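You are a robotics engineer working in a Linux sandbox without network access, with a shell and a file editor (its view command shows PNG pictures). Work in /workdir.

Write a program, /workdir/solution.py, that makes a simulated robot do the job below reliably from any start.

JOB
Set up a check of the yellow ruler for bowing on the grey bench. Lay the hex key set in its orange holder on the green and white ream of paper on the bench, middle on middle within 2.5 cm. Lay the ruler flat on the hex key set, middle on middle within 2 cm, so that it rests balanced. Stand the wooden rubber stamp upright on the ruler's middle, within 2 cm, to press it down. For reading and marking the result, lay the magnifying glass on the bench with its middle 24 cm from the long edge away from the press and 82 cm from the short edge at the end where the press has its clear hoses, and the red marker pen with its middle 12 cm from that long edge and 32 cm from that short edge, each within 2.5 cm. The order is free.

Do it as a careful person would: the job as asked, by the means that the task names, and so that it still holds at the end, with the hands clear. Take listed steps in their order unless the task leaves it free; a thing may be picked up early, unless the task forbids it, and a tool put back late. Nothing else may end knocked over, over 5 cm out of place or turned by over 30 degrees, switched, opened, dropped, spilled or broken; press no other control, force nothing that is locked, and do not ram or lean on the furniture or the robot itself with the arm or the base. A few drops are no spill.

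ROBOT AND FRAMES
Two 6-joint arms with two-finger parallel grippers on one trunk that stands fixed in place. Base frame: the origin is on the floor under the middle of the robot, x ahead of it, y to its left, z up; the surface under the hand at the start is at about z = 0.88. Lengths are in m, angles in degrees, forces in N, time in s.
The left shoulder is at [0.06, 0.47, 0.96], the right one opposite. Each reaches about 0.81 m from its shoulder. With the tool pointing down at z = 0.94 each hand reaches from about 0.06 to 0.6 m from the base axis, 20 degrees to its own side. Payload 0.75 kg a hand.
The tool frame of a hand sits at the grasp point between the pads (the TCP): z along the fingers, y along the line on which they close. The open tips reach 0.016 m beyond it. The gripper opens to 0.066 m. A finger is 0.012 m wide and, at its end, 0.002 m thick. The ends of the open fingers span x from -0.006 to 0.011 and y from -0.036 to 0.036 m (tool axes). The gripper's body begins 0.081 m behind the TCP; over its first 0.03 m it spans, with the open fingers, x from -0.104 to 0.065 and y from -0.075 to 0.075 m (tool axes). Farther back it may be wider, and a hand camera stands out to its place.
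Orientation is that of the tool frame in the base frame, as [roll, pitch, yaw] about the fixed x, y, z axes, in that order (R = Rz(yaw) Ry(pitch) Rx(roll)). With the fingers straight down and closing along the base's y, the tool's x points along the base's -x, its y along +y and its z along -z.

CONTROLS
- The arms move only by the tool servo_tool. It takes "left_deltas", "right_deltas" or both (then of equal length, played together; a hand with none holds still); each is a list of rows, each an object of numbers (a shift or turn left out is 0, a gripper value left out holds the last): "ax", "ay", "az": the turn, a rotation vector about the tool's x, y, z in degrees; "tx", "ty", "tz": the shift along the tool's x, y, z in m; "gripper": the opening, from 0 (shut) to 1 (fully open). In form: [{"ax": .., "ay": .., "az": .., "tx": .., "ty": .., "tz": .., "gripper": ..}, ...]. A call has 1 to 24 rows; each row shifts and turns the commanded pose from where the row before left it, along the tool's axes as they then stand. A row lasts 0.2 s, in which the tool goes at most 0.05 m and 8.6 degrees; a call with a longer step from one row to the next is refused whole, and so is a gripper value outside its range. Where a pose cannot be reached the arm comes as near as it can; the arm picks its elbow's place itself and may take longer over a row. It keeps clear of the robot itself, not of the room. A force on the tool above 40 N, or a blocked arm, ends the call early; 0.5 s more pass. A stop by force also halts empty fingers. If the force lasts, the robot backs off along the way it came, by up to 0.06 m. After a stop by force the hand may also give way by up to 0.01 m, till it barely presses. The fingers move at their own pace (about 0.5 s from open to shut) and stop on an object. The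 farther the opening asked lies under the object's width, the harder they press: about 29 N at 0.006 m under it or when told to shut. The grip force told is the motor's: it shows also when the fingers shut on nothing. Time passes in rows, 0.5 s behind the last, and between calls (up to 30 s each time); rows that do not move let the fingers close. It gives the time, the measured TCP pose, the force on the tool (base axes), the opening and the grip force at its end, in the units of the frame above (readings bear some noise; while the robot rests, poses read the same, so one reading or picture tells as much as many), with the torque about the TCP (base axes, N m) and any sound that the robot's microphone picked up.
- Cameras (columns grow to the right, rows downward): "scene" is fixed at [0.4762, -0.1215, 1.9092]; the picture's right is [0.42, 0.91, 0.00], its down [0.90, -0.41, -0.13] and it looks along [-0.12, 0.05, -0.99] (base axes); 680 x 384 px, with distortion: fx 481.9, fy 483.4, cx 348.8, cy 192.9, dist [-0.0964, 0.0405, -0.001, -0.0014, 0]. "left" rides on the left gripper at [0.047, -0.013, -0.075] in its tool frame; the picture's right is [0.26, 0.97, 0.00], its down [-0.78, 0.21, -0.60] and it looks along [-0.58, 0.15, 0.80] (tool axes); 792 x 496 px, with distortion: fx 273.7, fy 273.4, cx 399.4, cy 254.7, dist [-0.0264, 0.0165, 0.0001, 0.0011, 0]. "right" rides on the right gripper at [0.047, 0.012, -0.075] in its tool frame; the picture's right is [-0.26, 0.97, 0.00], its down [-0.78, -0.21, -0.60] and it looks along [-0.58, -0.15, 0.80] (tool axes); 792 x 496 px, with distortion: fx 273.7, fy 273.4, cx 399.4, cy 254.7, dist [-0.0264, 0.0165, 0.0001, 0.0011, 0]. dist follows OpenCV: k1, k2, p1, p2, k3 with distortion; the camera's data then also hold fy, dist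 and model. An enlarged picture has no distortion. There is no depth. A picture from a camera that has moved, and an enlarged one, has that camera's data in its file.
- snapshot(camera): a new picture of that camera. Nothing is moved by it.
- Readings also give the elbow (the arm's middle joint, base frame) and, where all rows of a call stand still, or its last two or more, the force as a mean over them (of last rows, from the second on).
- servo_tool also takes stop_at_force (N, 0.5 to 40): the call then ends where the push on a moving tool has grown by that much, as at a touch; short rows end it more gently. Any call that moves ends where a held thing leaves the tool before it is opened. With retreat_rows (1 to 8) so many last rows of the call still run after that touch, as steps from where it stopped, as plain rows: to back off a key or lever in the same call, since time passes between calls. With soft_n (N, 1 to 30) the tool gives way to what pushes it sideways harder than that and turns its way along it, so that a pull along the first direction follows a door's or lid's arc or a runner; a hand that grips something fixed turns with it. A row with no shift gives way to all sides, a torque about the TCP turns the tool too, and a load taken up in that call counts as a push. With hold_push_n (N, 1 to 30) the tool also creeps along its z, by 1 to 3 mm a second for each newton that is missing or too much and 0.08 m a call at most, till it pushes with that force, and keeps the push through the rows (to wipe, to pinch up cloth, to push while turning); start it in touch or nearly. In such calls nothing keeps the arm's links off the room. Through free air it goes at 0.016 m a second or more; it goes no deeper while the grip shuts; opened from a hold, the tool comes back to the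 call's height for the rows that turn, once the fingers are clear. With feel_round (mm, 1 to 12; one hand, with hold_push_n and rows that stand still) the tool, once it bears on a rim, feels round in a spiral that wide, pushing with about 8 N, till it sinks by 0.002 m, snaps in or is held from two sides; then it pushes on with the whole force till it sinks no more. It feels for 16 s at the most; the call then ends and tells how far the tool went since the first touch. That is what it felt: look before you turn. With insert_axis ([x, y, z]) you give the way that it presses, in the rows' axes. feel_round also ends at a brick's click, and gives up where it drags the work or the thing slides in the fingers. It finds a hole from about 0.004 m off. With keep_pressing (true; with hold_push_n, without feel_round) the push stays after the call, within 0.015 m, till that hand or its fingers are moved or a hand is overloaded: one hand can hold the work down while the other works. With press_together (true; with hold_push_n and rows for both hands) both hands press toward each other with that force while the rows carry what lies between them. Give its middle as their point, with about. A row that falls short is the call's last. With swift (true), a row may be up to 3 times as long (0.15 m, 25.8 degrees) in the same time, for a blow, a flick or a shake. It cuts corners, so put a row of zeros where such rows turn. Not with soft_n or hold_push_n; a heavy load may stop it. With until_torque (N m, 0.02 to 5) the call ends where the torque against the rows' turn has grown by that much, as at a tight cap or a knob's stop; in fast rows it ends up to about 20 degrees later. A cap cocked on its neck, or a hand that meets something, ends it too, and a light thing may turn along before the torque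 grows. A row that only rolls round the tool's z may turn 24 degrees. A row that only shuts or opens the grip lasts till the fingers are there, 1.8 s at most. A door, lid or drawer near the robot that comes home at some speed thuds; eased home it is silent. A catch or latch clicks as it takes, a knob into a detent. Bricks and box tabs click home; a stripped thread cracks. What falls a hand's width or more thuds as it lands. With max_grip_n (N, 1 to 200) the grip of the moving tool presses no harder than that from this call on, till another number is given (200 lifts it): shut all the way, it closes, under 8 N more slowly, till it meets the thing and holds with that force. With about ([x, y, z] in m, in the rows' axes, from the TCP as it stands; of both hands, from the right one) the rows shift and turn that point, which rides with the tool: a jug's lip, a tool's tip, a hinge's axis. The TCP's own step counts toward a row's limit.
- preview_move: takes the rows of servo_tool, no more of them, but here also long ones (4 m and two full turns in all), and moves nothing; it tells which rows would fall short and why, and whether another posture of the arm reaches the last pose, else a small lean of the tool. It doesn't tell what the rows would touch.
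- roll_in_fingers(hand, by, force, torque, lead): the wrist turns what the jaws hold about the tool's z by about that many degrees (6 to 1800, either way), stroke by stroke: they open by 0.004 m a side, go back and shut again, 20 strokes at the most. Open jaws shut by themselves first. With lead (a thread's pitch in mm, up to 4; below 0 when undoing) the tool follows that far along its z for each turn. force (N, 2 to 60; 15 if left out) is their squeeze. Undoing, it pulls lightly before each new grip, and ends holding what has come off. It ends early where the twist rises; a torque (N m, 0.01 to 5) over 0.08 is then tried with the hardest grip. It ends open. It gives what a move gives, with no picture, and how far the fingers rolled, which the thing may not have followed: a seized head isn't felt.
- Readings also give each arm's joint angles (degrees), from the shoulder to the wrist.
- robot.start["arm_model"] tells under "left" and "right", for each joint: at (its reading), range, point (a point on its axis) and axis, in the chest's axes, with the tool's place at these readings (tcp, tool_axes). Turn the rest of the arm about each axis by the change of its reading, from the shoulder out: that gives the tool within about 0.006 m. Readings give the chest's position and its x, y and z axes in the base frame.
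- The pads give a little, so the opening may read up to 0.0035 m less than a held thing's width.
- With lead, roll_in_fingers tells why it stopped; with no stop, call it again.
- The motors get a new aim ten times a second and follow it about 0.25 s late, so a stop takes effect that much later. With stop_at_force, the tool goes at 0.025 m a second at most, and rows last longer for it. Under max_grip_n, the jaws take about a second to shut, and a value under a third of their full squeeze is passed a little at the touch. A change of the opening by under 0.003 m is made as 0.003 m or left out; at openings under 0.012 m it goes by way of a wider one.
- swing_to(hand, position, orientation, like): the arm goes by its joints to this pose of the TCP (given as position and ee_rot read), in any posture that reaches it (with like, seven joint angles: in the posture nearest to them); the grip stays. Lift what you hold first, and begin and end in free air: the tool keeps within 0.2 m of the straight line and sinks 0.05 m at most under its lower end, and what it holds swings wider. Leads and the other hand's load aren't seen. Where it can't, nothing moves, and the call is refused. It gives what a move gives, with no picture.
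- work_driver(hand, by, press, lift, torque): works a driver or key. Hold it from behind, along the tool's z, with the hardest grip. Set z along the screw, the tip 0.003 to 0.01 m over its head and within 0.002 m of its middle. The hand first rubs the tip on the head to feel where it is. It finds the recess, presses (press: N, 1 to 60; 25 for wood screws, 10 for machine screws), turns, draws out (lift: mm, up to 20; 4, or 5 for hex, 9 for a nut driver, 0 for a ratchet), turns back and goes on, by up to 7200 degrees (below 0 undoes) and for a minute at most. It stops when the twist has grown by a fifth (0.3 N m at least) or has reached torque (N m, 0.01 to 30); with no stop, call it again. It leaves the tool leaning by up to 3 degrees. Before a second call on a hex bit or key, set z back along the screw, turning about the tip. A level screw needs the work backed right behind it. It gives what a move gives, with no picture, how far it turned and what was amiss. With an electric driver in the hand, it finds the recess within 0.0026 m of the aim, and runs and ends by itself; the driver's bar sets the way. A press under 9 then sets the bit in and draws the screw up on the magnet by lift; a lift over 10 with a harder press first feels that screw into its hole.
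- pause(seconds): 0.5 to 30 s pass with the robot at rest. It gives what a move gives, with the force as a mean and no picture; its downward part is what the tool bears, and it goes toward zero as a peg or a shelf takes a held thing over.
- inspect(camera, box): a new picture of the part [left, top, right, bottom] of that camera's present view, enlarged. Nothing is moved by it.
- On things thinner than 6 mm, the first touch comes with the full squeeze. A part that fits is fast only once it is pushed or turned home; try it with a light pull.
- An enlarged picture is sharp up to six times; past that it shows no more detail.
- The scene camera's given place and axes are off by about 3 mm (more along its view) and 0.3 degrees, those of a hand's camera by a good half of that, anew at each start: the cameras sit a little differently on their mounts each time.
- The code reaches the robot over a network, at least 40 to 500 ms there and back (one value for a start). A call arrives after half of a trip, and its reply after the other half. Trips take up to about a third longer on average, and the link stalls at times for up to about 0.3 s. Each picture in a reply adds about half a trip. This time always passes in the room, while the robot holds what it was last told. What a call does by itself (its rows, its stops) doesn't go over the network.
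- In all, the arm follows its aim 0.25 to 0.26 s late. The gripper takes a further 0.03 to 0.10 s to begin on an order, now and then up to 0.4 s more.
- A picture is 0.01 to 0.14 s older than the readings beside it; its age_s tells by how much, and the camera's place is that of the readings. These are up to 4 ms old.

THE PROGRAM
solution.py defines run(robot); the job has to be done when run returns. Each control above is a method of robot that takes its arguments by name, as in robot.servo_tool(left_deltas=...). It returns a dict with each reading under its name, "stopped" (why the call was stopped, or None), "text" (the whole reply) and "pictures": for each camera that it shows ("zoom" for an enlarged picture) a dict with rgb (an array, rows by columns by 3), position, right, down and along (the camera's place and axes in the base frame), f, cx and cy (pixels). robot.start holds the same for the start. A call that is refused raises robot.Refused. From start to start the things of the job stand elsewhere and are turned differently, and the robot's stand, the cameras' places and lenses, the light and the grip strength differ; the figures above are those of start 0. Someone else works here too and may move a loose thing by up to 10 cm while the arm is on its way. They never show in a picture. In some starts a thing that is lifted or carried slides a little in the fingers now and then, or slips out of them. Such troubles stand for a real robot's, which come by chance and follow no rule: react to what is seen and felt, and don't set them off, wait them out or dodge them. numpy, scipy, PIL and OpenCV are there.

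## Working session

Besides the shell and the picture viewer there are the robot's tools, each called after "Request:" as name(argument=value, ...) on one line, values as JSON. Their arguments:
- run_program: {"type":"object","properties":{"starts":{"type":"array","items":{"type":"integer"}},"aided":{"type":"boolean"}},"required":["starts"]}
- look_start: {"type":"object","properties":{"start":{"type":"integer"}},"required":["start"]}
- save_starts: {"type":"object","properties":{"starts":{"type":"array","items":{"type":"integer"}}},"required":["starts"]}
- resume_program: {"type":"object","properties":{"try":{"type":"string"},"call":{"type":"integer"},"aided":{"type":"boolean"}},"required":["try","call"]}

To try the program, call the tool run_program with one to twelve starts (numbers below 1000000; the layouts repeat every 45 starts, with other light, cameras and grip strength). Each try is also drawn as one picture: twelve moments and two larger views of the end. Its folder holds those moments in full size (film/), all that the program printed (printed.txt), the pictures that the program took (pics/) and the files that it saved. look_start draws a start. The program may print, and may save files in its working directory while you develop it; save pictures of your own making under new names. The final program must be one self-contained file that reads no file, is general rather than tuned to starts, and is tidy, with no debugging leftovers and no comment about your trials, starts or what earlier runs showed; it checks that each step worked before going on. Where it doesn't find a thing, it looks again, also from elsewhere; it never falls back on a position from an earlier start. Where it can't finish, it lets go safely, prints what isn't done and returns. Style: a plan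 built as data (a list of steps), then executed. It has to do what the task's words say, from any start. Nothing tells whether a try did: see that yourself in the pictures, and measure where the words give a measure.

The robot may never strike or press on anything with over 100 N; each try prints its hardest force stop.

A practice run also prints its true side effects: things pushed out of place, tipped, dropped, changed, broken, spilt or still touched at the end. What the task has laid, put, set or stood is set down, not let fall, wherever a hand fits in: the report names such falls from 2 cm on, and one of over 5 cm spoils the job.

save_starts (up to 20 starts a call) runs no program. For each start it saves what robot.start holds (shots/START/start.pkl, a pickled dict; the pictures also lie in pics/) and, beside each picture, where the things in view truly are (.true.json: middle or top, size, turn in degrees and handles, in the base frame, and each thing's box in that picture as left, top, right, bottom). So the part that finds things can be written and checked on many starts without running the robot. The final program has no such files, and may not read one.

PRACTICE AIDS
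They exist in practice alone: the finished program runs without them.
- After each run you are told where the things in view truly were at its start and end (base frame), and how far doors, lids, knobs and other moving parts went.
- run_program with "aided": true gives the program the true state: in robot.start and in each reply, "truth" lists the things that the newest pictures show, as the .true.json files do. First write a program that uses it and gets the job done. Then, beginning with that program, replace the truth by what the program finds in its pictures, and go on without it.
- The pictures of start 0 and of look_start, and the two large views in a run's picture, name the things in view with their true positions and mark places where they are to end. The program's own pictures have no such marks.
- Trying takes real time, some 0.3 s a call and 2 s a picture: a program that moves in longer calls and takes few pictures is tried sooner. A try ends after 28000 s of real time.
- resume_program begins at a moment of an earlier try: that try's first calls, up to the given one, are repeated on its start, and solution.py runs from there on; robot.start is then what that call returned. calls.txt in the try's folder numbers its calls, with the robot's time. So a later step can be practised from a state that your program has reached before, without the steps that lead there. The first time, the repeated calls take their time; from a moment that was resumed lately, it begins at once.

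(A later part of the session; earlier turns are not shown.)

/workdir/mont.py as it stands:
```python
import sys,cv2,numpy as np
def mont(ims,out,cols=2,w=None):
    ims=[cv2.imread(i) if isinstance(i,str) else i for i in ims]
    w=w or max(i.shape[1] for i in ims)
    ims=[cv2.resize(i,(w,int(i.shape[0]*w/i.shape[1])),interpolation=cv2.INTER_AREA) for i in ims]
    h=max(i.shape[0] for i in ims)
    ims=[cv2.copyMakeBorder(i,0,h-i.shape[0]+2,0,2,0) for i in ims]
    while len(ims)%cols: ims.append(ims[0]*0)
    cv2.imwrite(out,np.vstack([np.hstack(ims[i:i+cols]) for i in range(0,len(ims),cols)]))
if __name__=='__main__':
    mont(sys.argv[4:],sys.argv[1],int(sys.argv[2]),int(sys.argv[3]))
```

```bash
cd /workdir && cat src/g_job.py; cat dev_hooks.py; cat build.py
```

```text
# ------------------------------------------------------------------------------------- the job

# A step lays a thing on another thing, or at distances from the bench's long and short edge.  It counts as
# done within the first distance (a good part of what is allowed), and may aim off by the second for room or reach.
Step = namedtuple("Step", "name onto within leeway")
PLAN = [
    Step(HEX, REAM, 0.019, 0.012),
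    Step(MARKER, (0.12, 0.32), 0.021, 0.018),
    Step(RULER, HEX, 0.011, 0.0),
    Step(STAMP, RULER, 0.011, 0.0),
    Step(GLASS, (0.24, 0.82), 0.021, 0.018),
]
EASY, DETOUR, MOST_TRIES = 5.0, 4.0, 24
OVER_LOOSE_THINGS = BENCH_Z + SHAPES[STAMP].size[2] - 0.005
YAWS = DEG * np.arange(0, 360, 10)
Load = namedtuple("Load", "arm name grasp")


def crossing_costs(ruler_yaws, hex_yaws):
    """The ruler lies safest across both rails of the key holder."""
    angle = np.abs(wrapped(ruler_yaws - hex_yaws, np.pi))
    return np.where(angle > 28 * DEG, excess(65 * DEG - angle, 22 * DEG), np.inf)


class Job:
    def __init__(self, robot):
        self.scene = Scene(robot)
        self.arms = [Arm(robot, "left"), Arm(robot, "right")]
        self.load, self.alarms, self.failures = None, [], []

    # ---- seeing

    def missing(self):
        return [name for name in SHAPES if name not in self.scene.things and not (self.load and name == self.load.name)]

    def survey(self):
        """Brings the scene up to date, with the hand cameras too where the scene camera doesn't suffice."""
        scene = self.scene
        scene.look(self.blockers(self.load.arm) if self.load else [])
        overview = scene.view
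        if scene.edges is None:
            scene.measure_bench()
        for name in [name for name in SHAPES if name in scene.things]:
            scene.confirm(name)
        for name in self.missing():
            scene.search(name)
        if not scene.cards:
            scene.find_cards()
        for arm in self.arms if not self.load else ():
            for lookout in arm.lookouts:
                if not self.missing():
                    break
                self.travel(arm, lookout)
                scene.take_view(self.look(arm), arm.hand)
                for name in self.missing():
                    scene.search(name)
            self.park(arm)
        if self.missing() and not (self.load and REAM in scene.things):
            raise Trouble("not to be seen: " + ", ".join(self.missing()))
        if not scene.clutter and not self.load:
            scene.find_clutter(overview)

    def look(self, arm):
        """Matches the hand camera to the scene, where it shows enough of it, and learns the arm's errors
        from that.  Returns the view."""
        scene, view = self.scene, arm.picture()
        if self.load:
            view.blockers.append(Thing(SHAPES[self.load.name], arm.pose @ inverse(self.load.grasp)))
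        view.balance(scene.on_bench, scene.others())
        effects = arm.expect(arm.joints, view.eye)
        spread, start, blockers = effects @ arm.spread @ effects.T, view.pose, view.blockers
        doubt = np.sqrt(np.trace(spread[:3, :3])) / (view.eye[2] - BENCH_Z) + np.sqrt(np.trace(spread[3:, 3:]))
        information, share = fit_camera(view, [*scene.things.values(), *scene.cards], spread,
                                        int(np.clip(2 * doubt * view.focal[0], 20, 60)))
        if share > (0.4 if arm.calibrated else 0.65):
            arm.learn(effects, twist_between(start, view.pose), information)
        else:
            view.pose, view.blockers = start, blockers
        return view

    def calibrate(self, arm):
        for lookout in arm.lookouts:
            if not arm.calibrated:
                self.travel(arm, lookout)
                self.look(arm)
        if not arm.calibrated:
            raise Trouble(f"the {arm.hand} camera doesn't show the things where they were")

    def look_at(self, arm, name):
        """Looks from the hand, and brings that thing's pose up to date.  Returns the view."""
        view, scene = self.look(arm), self.scene
        if name and agreement(view, scene.things[name], scene.others(name)) is not None:
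            thing = Thing(SHAPES[name], scene.things[name].pose)
            if fit_thing(view, thing, scene.others(name), resting_spread(0.004, 0.05), 14) > 0.4:
                scene.things[name] = thing
            else:
                self.raise_alarm(name)
        return view

    def check_scene(self, arm):
        self.scene.look(self.blockers(arm))
        for name in self.scene.things:
            if self.scene.has_moved(name):
                self.raise_alarm(name)

    def raise_alarm(self, name):
        """The thing seems to have moved.  That is let pass only if it was found at this very place again."""
        pose = self.scene.things[name].pose
        if not any(key == name and apart(pose, earlier) < 0.006 for key, earlier in self.alarms):
            self.alarms.append((name, pose))
            self.scene.unsure.add(name)
            raise Trouble(f"the {name} is not where it was")

    def blockers(self, arm):
        held = [Thing(SHAPES[self.load.name], arm.pose @ inverse(self.load.grasp))] if self.load else []
        return [arm.bulk(), *held]

    def look_at_load(self, view):
        """Finds how the thing sits in the fingers now."""
        arm, name, grasp = self.load
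        thing = view.blockers.pop()
        axes = np.kron(np.eye(2), arm.pose[:3, :3])
        spread = axes @ np.diag([0.008, 0.002, 0.006, 0.01, 0.08, 0.02]) ** 2 @ axes.T
        best = 0.5
        for slide in (0, 0.006, 0.012):
            slid = Thing(thing.shape, shifted(thing.pose, -slide * UP))
            share = fit_thing(view, slid, [], spread, 30)
            if share > best:
                best, self.load = share + 0.1, Load(arm, name, inverse(slid.pose) @ arm.pose)

    # ---- choosing

    def goal(self, step):
        """The place for the thing's middle, and the level of what it rests on there."""
        if step.onto in SHAPES:
            base = self.scene.things[step.onto]
            return base.pose[:2, 3], base.top()
        return self.scene.bench_place(*step.onto), BENCH_Z

    def is_done(self, step):
        things = self.scene.things
        if step.name not in things or not self.is_ready(step):
            return False
        (place, level), thing = self.goal(step), things[step.name]
        return (np.linalg.norm(thing.pose[:2, 3] - place) < step.within and abs(thing.bottom() - level) < 0.0025
                and thing.pose[2, 2] > 0.99)

    def is_ready(self, step):
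        if step.onto in SHAPES and step.onto not in self.scene.things:
            return False
        return all(self.is_done(earlier) for earlier in PLAN if earlier.name == step.onto)

    def takings(self, name, obstacles):
        """Each arm with its grasps and what they cost; those like one that has failed cost more."""
        if self.load and self.load.name == name:
            return [(self.load.arm, self.load.grasp[None], np.zeros(1))]
        grasps, grasp_costs = grasps_of(name)
        start, takings = self.scene.things[name].pose[None], []
        for arm in self.arms:
            costs = grasp_costs + hold_costs(arm, name, grasps, start, obstacles)[:, 0]
            for failed in self.failures:
                if failed.arm is arm and failed.name == name:
                    costs += 2 * np.exp(-(((grasps - failed.grasp) * (2, 2, 2, 30)) ** 2).sum((1, 2)))
            takings.append((arm, grasps, costs))
        return takings

    def ends(self, step, obstacles):
        """Poses that would fulfil the step, with their costs."""
        (x, y), level = self.goal(step)
        square = heading(self.scene.things[REAM].pose)
        rings = [(0, 0)] + [(radius, square + angle) for radius in np.arange(0.006, step.leeway + 1e-6, 0.006)
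                            for angle in np.arange(0, 2 * np.pi - 1e-6, np.pi / (4 if radius < 0.01 else 6))]
        ring, yaw = grid(np.arange(len(rings)), square + YAWS).T
        radius, angle = np.array(rings)[ring.astype(int)].T
        poses = SHAPES[step.name].lying_at(x + radius * np.cos(angle), y + radius * np.sin(angle), yaw, level)
        costs = (radius / 0.008) ** 2 + lying_costs(step.name, poses, obstacles)
        if step.name == HEX:
            costs += (crossing_costs(YAWS, yaw[:, None]) + self.ruler_costs(x, y, level)).min(1)
        elif step.name == RULER:
            costs += crossing_costs(yaw, heading(self.scene.things[HEX].pose))
        elif step.name == STAMP:
            costs += 0.6 * np.sin(yaw - heading(self.scene.things[RULER].pose)) ** 2
        return poses, costs

    def ruler_costs(self, x, y, level):
        """How much harder than at the best it will be to lay the ruler on the hex key set there, for each yaw."""
        if RULER not in self.scene.things:
            return 0 * YAWS
        _, width, height = SHAPES[HEX].size
        stand = Thing(Shape((0, 0, 0), [turned(2, [(0, width / 2), (height, width / 2)], None)]), pose_of((x, y, level)))
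        poses, obstacles = SHAPES[RULER].lying_at(x + 0 * YAWS, y, YAWS, level + height), [self.scene.things[REAM], stand]
        grasps, costs = grasps_of(RULER)
        direct, relayed = ([move.cost for move in best_moves(RULER, takings, poses, 0 * YAWS, obstacles)] for takings in (
            self.takings(RULER, obstacles), [(arm, grasps, costs + DETOUR) for arm in self.arms]))
        costs = np.minimum(np.minimum(direct, relayed), 50)
        return costs - costs.min()

    def spare_places(self, name, obstacles):
        """Free poses on the bench and on the ream, with their costs."""
        x, y, yaw = grid(np.arange(0.28, 0.62, 0.04), np.arange(-0.5, 0.51, 0.05), YAWS[::2]).T
        ream, places = self.scene.things[REAM], np.c_[x, y, 0 * x]
        on_ream = (np.abs(apply(inverse(ream.pose), places)[:, :2]) < ream.shape.size[:2] / 2 - 0.045).all(1)
        on_ream &= name not in (MARKER, GLASS)
        poses = SHAPES[name].lying_at(x, y, yaw, np.where(on_ream, ream.top(), BENCH_Z))
        poses = poses[self.scene.from_edges(apply(poses, SHAPES[name].corners)).min((1, 2)) > 0.01]
        return poses, lying_costs(name, poses, obstacles)

    def direct_move(self, step, obstacles):
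        return min(best_moves(step.name, self.takings(step.name, obstacles), *self.ends(step, obstacles), obstacles),
                   key=lambda move: move.cost)

    def move_aside(self, name, obstacles, onward):
        """The best move to a spare place; onward gives the later cost of each."""
        places, costs = self.spare_places(name, obstacles)
        places, costs = places[np.isfinite(costs)], costs[np.isfinite(costs)]
        costs += DETOUR + onward(places)
        moves = []
        for arm, grasps, taking in self.takings(name, obstacles):
            stretch = excess(np.linalg.norm(places[:, :3, 3] - arm.shoulder, axis=1) - 0.52, 0.07)
            likely = np.argsort(costs + stretch)[:400]
            moves += best_moves(name, [(arm, grasps, taking)], places[likely], costs[likely], obstacles)
        return min(moves, key=lambda move: move.cost)

    def relay_move(self, step, obstacles):
        """A move to where the other hand, or another grasp, can take the thing on."""
        ends = self.ends(step, obstacles)
        return self.move_aside(step.name, obstacles,
                               lambda places: onward_costs(self.arms, step.name, places, *ends, obstacles))

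    def clearing_move(self, name):
        """A move that only takes the thing, or what lies on it, away from the others."""
        while name in self.scene.things and self.scene.lying_on(name):
            name = self.scene.lying_on(name)[0]
        things = [thing for key, thing in self.scene.things.items() if key != REAM]
        goals = np.array([self.goal(step)[0] for step in PLAN if self.is_ready(step)])

        def crowding(places):
            gaps = np.linalg.norm(places[:, None, :2, 3] - goals, axis=-1).min(1)
            return excess(0.2 - gaps, 0.04) + sum(excess(0.15 - apart(places, thing.pose), 0.04) for thing in things)

        return self.move_aside(name, self.scene.others(name), crowding)

    def next_move(self):
        """The first open step that is easy, else the least hard way on."""
        scene = self.scene
        steps = [step for step in PLAN if self.is_ready(step) and not self.is_done(step)
                 and not (self.load and step.name != self.load.name)]
        free = [step for step in steps if self.load or not scene.lying_on(step.name)]
        moves = []
        for step in free:
            moves.append(self.direct_move(step, scene.others(step.name)))
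            if moves[-1].cost < EASY:
                return moves[-1]
        moves += [self.relay_move(step, scene.others(step.name)) for step in free]
        if not any(np.isfinite(move.cost) for move in moves):
            moves = [self.clearing_move(name) for name in self.in_the_way(steps)]
        if not any(np.isfinite(move.cost) for move in moves):
            raise Trouble("no way was found to go on")
        return min(moves, key=lambda move: move.cost)

    def in_the_way(self, steps):
        """Things without which one of the steps could be done."""
        scene = self.scene
        if self.load:
            return [self.load.name]
        return [name for step in steps for name in scene.lying_on(step.name)] or [
            name for name in GRIPS for step in steps if name not in (step.name, step.onto) and np.isfinite(
                self.direct_move(step, [thing for thing in scene.others(step.name)
                                        if thing is not scene.things[name]]).cost)]

    # ---- moving

    def travel(self, arm, goal, floor=OVER_LOOSE_THINGS):
        points = finger_points(arm.width)
        if self.load:
            points = np.vstack([points, apply(inverse(self.load.grasp), SHAPES[self.load.name].skin)])
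        arm.trim = np.zeros(6)
        arm.follow(route(arm, goal, points, self.scene.others(), floor), 0.02 if self.load else 0.035)

    def park(self, arm):
        if apart(arm.chain(arm.joints)[0], arm.rest_pose) > 0.05:
            try:
                self.travel(arm, arm.rest_pose)
            except Trouble:
                arm.line_to(arm.pose @ pose_of(-0.1 * UP))
            arm.swing_to(arm.rest_pose)

    def hover(self, arm, tool):
        """Lines the hand up over that pose, at its present height if the arm reaches so far."""
        rises = np.linspace(arm.pose[2, 3] - tool[2, 3], 0, 20)
        reached = in_range(arm.joints_for(shifted(tool, rises[:, None] * UP)))
        arm.settle_at(shifted(tool, rises[reached.argmax()] * UP))

    def opening(self, name, tool, level):
        """Wide enough to be safe, with as much room outside the fingers as between them and the thing."""
        gap = finger_room(name, tool[None], level, self.scene.others(name))[0] / 2
        return GRIPS[name].width + 2 * np.clip(gap, 0.0035, 0.011 if abs(tool[2, 1]) < 0.1 else 0.005)

    def check_load(self):
        arm, name, _ = self.load
        if abs(arm.width - GRIPS[name].width + 0.001) > 0.006:
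            raise Trouble(f"the {name} is not in the {arm.hand} hand")

    def take(self, move):
        arm, name, things = move.arm, move.name, self.scene.things

        def tool(rise):
            return shifted(things[name].pose @ move.grasp, rise * UP)

        self.calibrate(arm)
        arm.grip(self.opening(name, tool(0), things[name].bottom()))
        for floor in (OVER_LOOSE_THINGS, BENCH_Z):
            self.travel(arm, tool(overlap(name) + 0.015), floor)
            self.check_scene(arm)
            self.look_at(arm, name)
        self.hover(arm, tool(0))
        self.failures.append(move)
        arm.sink_to(tool(overlap(name) + 0.006))
        self.look_at(arm, name)
        self.hover(arm, tool(0))
        if apply(tool(0), finger_points(arm.width))[:, 2].min() > things[name].bottom() + 0.003:
            arm.sink_to(tool(0.001))
            arm.settle_at(tool(0), 0.002)
        else:
            arm.sink_to(tool(0.007))
            self.hover(arm, tool(0))
            arm.lower_till_touch(tool(0), 0.009)
            arm.ease_off()
        arm.grip(0)
        self.load = Load(arm, name, move.grasp)
        self.check_load()
        self.failures.pop()
        del things[name]

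    def lay(self, move):
        arm, name, things = move.arm, move.name, self.scene.things
        level = Thing(SHAPES[name], move.end).bottom()
        base = next((key for key, thing in things.items() if abs(thing.top() - level) < 0.001), None)
        relative = inverse(things[base].pose) @ move.end if base else None

        def tool(rise):
            return shifted((things[base].pose @ relative if base else move.end) @ self.load.grasp, rise * UP)

        self.travel(arm, tool(0.02), BENCH_Z)
        self.check_scene(arm)
        for rise in (0.014, 0.008):
            self.check_load()
            self.look_at_load(self.look_at(arm, base))
            self.hover(arm, tool(0))
            arm.sink_to(tool(rise))
        self.hover(arm, tool(0))
        if not arm.lower_till_touch(tool(0), 0.014):
            raise Trouble(f"the {name} doesn't touch down")
        arm.ease_off()
        self.check_load()
        self.let_go(level)

    def let_go(self, level):
        """Opens the hand, notes the thing as lying on that level below it, and draws the fingers out."""
        arm, name, grasp = self.load
        pose = arm.pose @ inverse(grasp)
        self.scene.things[name] = Thing(SHAPES[name], SHAPES[name].lying_at(*pose[:2, 3], heading(pose), level))
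        self.scene.unsure.add(name)
        self.load, arm.trim = None, np.zeros(6)
        arm.grip(self.opening(name, arm.pose, level))
        arm.line_to(shifted(arm.pose, (overlap(name) + 0.01) * UP), 0.008)

    def recover(self):
        """After trouble, a hand that has lost its load opens, and one that has it leaves the scene camera's way."""
        if self.load:
            arm, name, grasp = self.load
            if name in self.scene.things or abs(arm.width - GRIPS[name].width) > 0.007:
                self.let_go(self.scene.support_under(name, (arm.pose @ inverse(grasp))[:3, 3])[0])
            else:
                aside = (arm.pose[:3, 3] + (0.4, arm.shoulder[1], arm.pose[2, 3])) / 2
                self.travel(arm, pose_of(aside, arm.pose[:3, :3]), BENCH_Z)

    def make_move(self):
        """Looks at the bench and makes the next move.  Returns whether all was found done instead."""
        self.recover()
        for arm in self.arms:
            if not (self.load and self.load.arm is arm):
                self.park(arm)
        self.survey()
        if all(self.is_done(step) for step in PLAN):
            return True
        move = self.next_move()
        print(f"The {move.arm.hand} hand moves the {move.name}.")
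        if not self.load:
            self.take(move)
        self.lay(move)
        return False

    def put_away(self):
        self.lay(self.clearing_move(self.load.name))

    def put_down_here(self):
        arm, name, grasp = self.load
        held = Thing(SHAPES[name], arm.pose @ inverse(grasp))
        arm.lower_till_touch(shifted(arm.pose, (BENCH_Z - held.bottom()) * UP), 0.01)
        self.let_go(self.scene.support_under(name, held.pose[:3, 3])[0])

    def attempt(self, action, *arguments):
        try:
            return action(*arguments)
        except (Trouble, self.scene.robot.Refused) as trouble:
            print(f"Trouble: {trouble}.")

    def run(self):
        for arm in self.arms:
            self.attempt(arm.swing_to, arm.rest_pose)
        if any(self.attempt(self.make_move) for _ in range(MOST_TRIES)):
            print("All is done.")
            return
        for action in (self.recover, self.put_away, self.put_down_here):
            if self.load:
                self.attempt(action)
        for arm in self.arms:
            self.attempt(self.park, arm)
        self.attempt(self.survey)
        print("Not done: " + (", ".join(step.name for step in PLAN if not self.is_done(step)) or "nothing") + ".")


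def run(robot):
    Job(robot).run()
# ---- DEV
import pickle,time,traceback
FORCE={}
np.set_printoptions(precision=1,suppress=True,linewidth=170)
LAG=[]; LOG=open('dev.txt','w'); ST=dict(n=0,t=0,truth={},calls=0); U=np.r_[[1e3]*3,[1/DEG]*3]
def log(*a): print(f"[{ST['calls']} t{ST['t']:.0f}]",*a,file=LOG,flush=True)
_print=print
def print(*a,**k):
    if 'file' not in k: log('>>>',*a)
    if 'file' in k: _print(*a,**k)
    elif not str(a[0]).startswith('The ') and a[0] not in ST.setdefault('said',set()): ST['said'].add(a[0]); _print(a[0][:90])
class Spy:
    def __init__(s,r): s.r=r; s.start=r.start
    def __getattr__(s,n):
        if n=='Refused': return s.r.Refused
        def f(**k):
            o=getattr(s.r,n)(**k); ST['calls']+=1
            if 't' in o: ST['t']=o['t']; ST['last']=o
            for t in o.get('truth') or []: ST['truth'][t['name']]=t
            if o.get('stopped') or 'hear' in o.get('text','') or 'sound' in o.get('text',''): log('STOP/SOUND',n,o.get('stopped'),o['text'][:300].replace('\n',' / '))
            return o
        return f
def draw(view,things):
    im=view.image[:,:,::-1].astype('u1').copy()
    for b in view.blockers:
        for s in b.shape.solids:
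            a,e,_=s.outline(apply(inverse(b.pose),view.eye[None])[0])
            for p,q in zip(apply(b.pose,a),apply(b.pose,e)):
                px,ok=view.project(p+np.linspace(0,1,20)[:,None]*(q-p))
                for u in px[ok]: cv2.circle(im,tuple(u.round().astype(int)),0,(255,255,0),-1)
    for t in things:
        pts,off,_=match_outline(view,t,[o for o in things if o is not t],6)
        for u,o in zip(view.project(pts)[0],off):
            cv2.circle(im,tuple(u.round().astype(int)),1,(0,0,255) if not np.isfinite(o) else (255,0,0) if abs(o)<2.5 else (255,0,255),-1)
    return im
def save(view,things,tag):
    ST['n']+=1
    pickle.dump(dict(png=cv2.imencode('.jpg',view.image.astype('u1'),[1,97])[1],focal=view.focal,centre=view.centre,lens=view.lens,pose=view.pose,grey=view.grey,
        blockers=[([s.corners for s in b.shape.solids],b.pose) for b in view.blockers],things=[(k,t.pose) for t in things for k,sh in SHAPES.items() if sh is t.shape],
        edges=ST['job'].scene.edges),open(f"v{ST['n']:03d}_{tag}.pkl",'wb'))
    cv2.imwrite(f"v{ST['n']:03d}_{tag}.jpg",draw(view,things),[1,80]); return ST['n']
def wrap(cls,name):
    def deco(f):
        old=getattr(cls,name); setattr(cls,name,lambda self,*a,**k:f(old,self,*a,**k))
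    return deco
_fc=fit_camera
def fit_camera(view,things,spread,reach):
    p=view.pose; info,share=_fc(view,things,spread,reach); n=save(view,things,'hand')
    post=np.linalg.inv(np.linalg.inv(spread)+info)
    log(f'  look v{n} reach {reach} share {share:.2f} moved',twist_between(p,view.pose)*U,'sd',np.sqrt(np.diag(post))*U,'grey',view.grey.round()); return info,share
@wrap(Job,'look_at')
def _(old,s,arm,name):
    b=s.scene.things.get(name); v=old(s,arm,name)
    log('    shares',{k[:3]:round(float(a),2) for k,t in s.scene.things.items() if (a:=agreement(v,t,s.scene.others(k))) is not None},'target moved',(twist_between(b.pose,s.scene.things[name].pose)*U)[[0,1,5]] if b else '')
    return v
@wrap(Job,'look_at_load')
def _(old,s,view):
    g=s.load.grasp; old(s,view); t=Thing(SHAPES[s.load.name],s.load.arm.pose@inverse(s.load.grasp))
    n=save(view,[t],'load'); log(f'    load v{n} share',agreement(view,t,[]),'change in tool axes',twist_between(inverse(g),inverse(s.load.grasp))*U,'width %.1f'%(s.load.arm.width*1e3))
@wrap(Job,'survey')
def _(old,s):
    try: old(s)
    finally:
        n=save(s.scene.view,list(s.scene.things.values()),'scene'); o=''
        for k,t in s.scene.things.items():
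            o+=f' {k[:3]}:{t.pose[0,3]:.3f},{t.pose[1,3]:.3f},{t.bottom():.3f},{heading(t.pose)/DEG:.0f}'
            if k in ST['truth']: o+=str((t.pose[:3,3]-ST['truth'][k]['centre'])*1e3)
        log(f'survey v{n}',o); log('   miss',{st.name[:3]:round(1e3*float(np.linalg.norm(s.scene.things[st.name].pose[:2,3]-s.goal(st)[0]))) for st in PLAN if st.name in s.scene.things and s.is_ready(st)})
@wrap(Job,'next_move')
def _(old,s):
    m=old(s); z=m.grasp[:3,2]
    log(f"MOVE {m.name} {m.arm.hand} cost {m.cost:.1f} lean {np.arccos(-z[2])/DEG*np.sign(-m.grasp[2,0] or 1):.0f} roll {np.arcsin(m.grasp[2,1])/DEG:.0f} s {m.grasp[0,3]*1e3:.0f} to",m.end[:3,3]*1e3,f"yaw {heading(m.end)/DEG:.0f}"); return m
@wrap(Arm,'settle_at')
def _(old,s,pose,*a):
    c=ST['calls']; old(s,pose,*a); log('    settled in',ST['calls']-c,twist_between(pose,s.pose)*U,'trim',s.trim/DEG*10)
@wrap(Arm,'line_to')
def _(old,s,pose,*a):
    d=twist_between(s.pose,pose)[:3]*1e3; old(s,pose,*a); log('      line',d,'off',twist_between(pose,s.pose)*U)
@wrap(Job,'travel')
def _(old,s,arm,goal,*a):
    old(s,arm,goal,*a); log('  travelled',arm.hand,'off',twist_between(goal,arm.pose)*U,'q',(arm.joints/DEG).round())
RNG=np.random.default_rng(); DROPS={}
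@wrap(Arm,'follow')
def _(old,s,path,*a):
    ld=ST['job'].load
    if ld and a and a[0]==.02 and len(path)>6 and DROPS.get(ld.name,0)<FORCE.get(ld.name,0):
        DROPS[ld.name]=DROPS.get(ld.name,0)+1; k=int(RNG.integers(3,len(path))); old(s,path[:k],*a)
        log('FORCED DROP',ld.name,k,len(path),(s.pose@inverse(ld.grasp))[:3,3]*1e3); s.grip(s.width+.006); s.grip(0); raise Trouble('dropped on purpose')
    b=s.joints
    try: old(s,path,*a)
    finally: LAG.append(dict(hand=s.hand,before=b,path=np.array(path),after=s.joints,cmd=s.solve(s.command),way=s.way,trim=s.trim,g=s.weight_torques(s.joints),touch='zs' in ST,call=ST['calls'],width=s.width))
    if 'zs' in ST: ST['zs'].append(s.pose[:3,3]*1e3)
@wrap(Arm,'lower_till_touch')
def _(old,s,pose,deep):
    ST['zs']=[s.pose[:3,3]*1e3]
    try: return old(s,pose,deep)
    finally:
        z=np.array(ST.pop('zs'))-pose[:3,3]*1e3; log('    touch z',z[:,2],'xy',z[-1,:2])
@wrap(Arm,'grip')
def _(old,s,o):
    p=s.pose; old(s,o); log(f'    grip {o*1e3:.1f} -> {s.width*1e3:.1f} f',ST['last'][s.hand+'_grasp_force'],'moved',twist_between(p,s.pose)*U)
@wrap(Job,'check_scene')
def _(old,s,arm):
    try: old(s,arm)
    finally:
        v=s.scene.view; n=save(v,list(s.scene.things.values()),'check')
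        log(f'    check v{n}',{k[:3]:round(float(a),2) for k,t in s.scene.things.items() if (a:=agreement(v,t,s.scene.others(k))) is not None})
@wrap(Arm,'measure_mount')
def _(old,s,view):
    m=old(s,view); log('    mount',(m-view.pose)[:3,3]*1e3); return m
def run(robot):
    try: ST['job']=Job(Spy(robot)); ST['job'].run()
    except Exception: log(traceback.format_exc()); raise
    finally: pickle.dump(LAG,open('lag.pkl','wb'))
import glob,sys
s=''.join(open(f).read()+('\n' if i else '') for i,f in enumerate(sorted(glob.glob('/workdir/src/[a-z]_*.py'))))
import re
s=re.sub(r'\n{2,}(# -{10,} [a-z ]+\n)',r'\n\n\n\1',s).rstrip()+'\n'
if 'dev' in sys.argv:
    d=open('/workdir/dev_hooks.py').read()
    for a in sys.argv:
        if a.startswith('FORCE='): d=d.replace('FORCE={}',a)
        if a.startswith('MOST_TRIES='): d=d.replace('\nnp.set_print','\n'+a+'\nnp.set_print')
    s+='\n\n'+d
open('/workdir/solution.py','w').write(s); compile(s,'solution.py','exec'); print(len(s.splitlines()),'lines')
```

```bash
cd /workdir && ls runs | tail -20; cat ev.sh; cat fr.py; for s in 48 50 51; do echo == $s; ./ev.sh 015_start$s | cut -c1-230; done
```

```text
011_start7
012_start2
013_start1
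013_start2
013_start24
013_start33
014_start45
014_start46
014_start47
014_start55
014_start57
014_start61
014_start69
014_start74
015_start48
015_start50
015_start51
015_start52
015_start56
015_start59
#!/bin/bash
# events of a run: ev.sh 014_start45
grep "MOVE\|Trouble\|STOP\|FORCED" runs/$1/dev.txt | sed 's/STOP\/SOUND servo_tool //; s/; the commanded.*//; s/>>> Trouble: the .* arm stopped.*//; s/  */ /g' | awk 'NF>2' | awk '{k=$0; sub(/^\[[^]]*\]/,"",k); if(k!=p) print; p=k}' | cut -c1-130
import sys,glob,cv2,numpy as np
# fr.py run tags... : montage of overlay pictures
from mont import mont
r=sys.argv[1]; ims=[cv2.imread(glob.glob(f'runs/{r}/v{int(n):03d}_*.jpg')[0]) for n in sys.argv[2:]]
ims=[cv2.resize(i,(600,int(600*i.shape[0]/i.shape[1])),interpolation=cv2.INTER_AREA) for i in ims]
H=max(i.shape[0] for i in ims); ims=[np.pad(i,((0,H-i.shape[0]),(0,0),(0,0))) for i in ims]
while len(ims)%2: ims.append(0*ims[0])
cv2.imwrite('pics/m.jpg',np.vstack([np.hstack(ims[i:i+2]) for i in range(0,len(ims),2)]))
== 48
[10 t4] MOVE hex key set left cost 1.5 lean 45 roll 0 s -3 to [519.5 -64.6 946.5] yaw -50
[33 t50] FORCED DROP hex key set 21 27 [518.9 -14.2 982. ]
[35 t52] >>> Trouble: dropped on purpose.
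[47 t66] MOVE hex key set left cost 0.7 lean 45 roll 0 s -3 to [519.6 -64.6 946.5] yaw -50
[70 t103] FORCED DROP hex key set 10 11 [520.1 -56.4 972.9]
[72 t105] >>> Trouble: dropped on purpose.
[84 t119] MOVE marker pen left cost 0.2 lean 0 roll 0 s 2 to [389.8 93.6 889. ] yaw 0
[106 t160] FORCED DROP marker pen 17 21 [406.8 149.2 913.8]
[108 t162] >>> Trouble: dropped on purpose.
[120 t174] MOVE marker pen left cost 0.3 lean 0 roll 0 s 2 to [389.8 93.6 889. ] yaw 0
[176 t248] MOVE ruler right cost 2.6 lean 23 roll 0 s -44 to [518.5 -53.4 961.5] yaw 10
[205 t293] FORCED DROP ruler 13 25 [ 445.7 -148.1 981.4]
[207 t296] >>> Trouble: dropped on purpose.
[219 t306] MOVE ruler right cost 0.5 lean 23 roll 0 s 1 to [518.4 -53.4 961.5] yaw 40
[284 t388] MOVE rubber stamp right cost 0.7 lean 38 roll 0 s -2 to [ 521.2 -59.5 1002. ] yaw 30
[302 t418] FORCED DROP rubber stamp 20 23 [ 512.8 -94.6 1035.6]
[304 t421] >>> Trouble: dropped on purpose.
[336 t487] >>> Trouble: not to be seen: rubber stamp.
== 50
[11 t4] MOVE hex key set left cost 1.2 lean 38 roll 0 s -2 to [504.8 -43.9 946.5] yaw -50
[32 t38] FORCED DROP hex key set 6 30 [320.6 149.9 920.1]
[34 t41] >>> Trouble: dropped on purpose.
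[46 t51] MOVE hex key set left cost 1.2 lean 38 roll 0 s -2 to [504.8 -43.9 946.5] yaw -50
[65 t78] FORCED DROP hex key set 13 29 [389.8 55.9 976.5]
[67 t80] >>> Trouble: dropped on purpose.
[82 t90] MOVE hex key set left cost 4.7 lean 30 roll 0 s -31 to [502. -45.4 946.5] yaw -49
[135 t152] MOVE marker pen left cost 0.2 lean 8 roll 0 s 2 to [339.9 102.7 889. ] yaw -109
[160 t187] FORCED DROP marker pen 7 28 [348.3 294.5 912.8]
[162 t189] >>> Trouble: dropped on purpose.
[173 t198] MOVE marker pen left cost 0.2 lean 8 roll 0 s 2 to [339.9 102.7 889. ] yaw -109
[233 t268] MOVE ruler right cost 0.4 lean 23 roll 0 s 1 to [502.1 -44.9 962. ] yaw 41
[259 t304] FORCED DROP ruler 27 30 [ 482.7 -56.8 1000.2]
[261 t306] >>> Trouble: dropped on purpose.
[273 t317] MOVE ruler right cost 0.2 lean 23 roll 0 s 1 to [502.1 -44.9 962. ] yaw 42
[300 t348] stopped in row 2 (right hand): the force on the tool passed its limit at 40 N (the readings are from after the stop)
[325 t384] MOVE ruler right cost 1.6 lean 38 roll 0 s -18 to [522.1 -47. 961.5] yaw 41
[331 t392] >>> Trouble: the ruler is not where it was.
[353 t426] MOVE ruler right cost 1.7 lean 45 roll 0 s -5 to [521.8 -46.9 961.5] yaw 41
[360 t433] >>> Trouble: the ruler is not where it was.
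[382 t468] MOVE ruler right cost 1.6 lean 38 roll 0 s -18 to [521.8 -46.9 961.5] yaw 41
[409 t494] >>> Trouble: the ruler is not in the right hand.
[424 t504] MOVE magnifying glass right cost 1.4 lean 8 roll 0 s 10 to [ 457.5 -396.5 889. ] yaw 71
[451 t538] FORCED DROP magnifying glass 9 24 [ 401.7 -410.1 934.6]
[453 t540] >>> Trouble: dropped on purpose.
[465 t551] MOVE magnifying glass right cost 1.4 lean 8 roll 0 s 10 to [ 457.5 -396.5 889. ] yaw 71
[523 t614] MOVE hex key set left cost 11.4 lean 45 roll 0 s 18 to [400. -0. 946.5] yaw 60
[547 t650] >>> Trouble: the ruler is not where it was.
[555 t656] MOVE hex key set left cost 0.0 lean 45 roll 0 s 18 to [505.4 -45.5 946.5] yaw 131
[559 t665] >>> Trouble: the ruler is not where it was.
[566 t671] MOVE hex key set left cost 0.0 lean 45 roll 0 s 18 to [505.2 -45.5 946.5] yaw 131
[594 t702] MOVE ruler right cost 1.2 lean 23 roll 0 s -1 to [506.8 -45.4 962. ] yaw -139
== 51
[10 t3] MOVE hex key set left cost 0.2 lean 23 roll 0 s 0 to [472.3 38.4 946.5] yaw -50
[31 t43] FORCED DROP hex key set 15 19 [483.4 95.9 979.7]
[33 t45] >>> Trouble: dropped on purpose.
[45 t57] MOVE hex key set left cost 0.2 lean 23 roll 0 s 0 to [472.5 38.3 946.5] yaw -50
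[66 t87] FORCED DROP hex key set 6 8 [479.6 62.4 978.7]
[68 t90] >>> Trouble: dropped on purpose.
[80 t102] MOVE hex key set left cost 0.2 lean 23 roll 0 s 0 to [472.5 38.3 946.5] yaw -50
[102 t133] stopped in row 7 (left hand): the held thing left the tool
[117 t145] MOVE marker pen left cost 0.2 lean 8 roll 0 s 2 to [338.3 197.9 889. ] yaw -0
[141 t182] FORCED DROP marker pen 4 12 [341.7 302. 912. ]
[143 t185] >>> Trouble: dropped on purpose.
[154 t194] MOVE marker pen left cost 0.2 lean 8 roll 0 s 2 to [338.3 197.9 889. ] yaw -0
[206 t256] MOVE ruler right cost 1.0 lean 38 roll 0 s -3 to [474.9 53.4 961.5] yaw 50
[231 t293] FORCED DROP ruler 10 30 [371.2 -99.1 971.3]
[233 t295] >>> Trouble: dropped on purpose.
[245 t305] MOVE magnifying glass right cost 1.6 lean 30 roll 0 s 7 to [ 453.7 -302.1 889. ] yaw 40
[267 t338] FORCED DROP magnifying glass 21 33 [ 412.8 -301.9 952.6]
[269 t340] >>> Trouble: dropped on purpose.
[281 t350] MOVE magnifying glass right cost 1.7 lean 0 roll 0 s 10 to [ 455.4 -297.9 889. ] yaw 70
[343 t423] MOVE ruler right cost 5.9 lean 45 roll 0 s -50 to [474.9 53.4 961.5] yaw 80
[415 t514] MOVE rubber stamp right cost 1.1 lean 45 roll 0 s -2 to [ 478.4 51.3 1002. ] yaw 60
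[435 t542] FORCED DROP rubber stamp 3 26 [ 538.3 -171.4 936.2]
[437 t544] >>> Trouble: dropped on purpose.
[444 t548] MOVE rubber stamp right cost 0.1 lean 45 roll 0 s -2 to [ 478.4 51.3 1002. ] yaw 60
[445 t555] stopped in row 22 (right hand): the held thing left the tool
[477 t617] >>> Trouble: not to be seen: rubber stamp.
```

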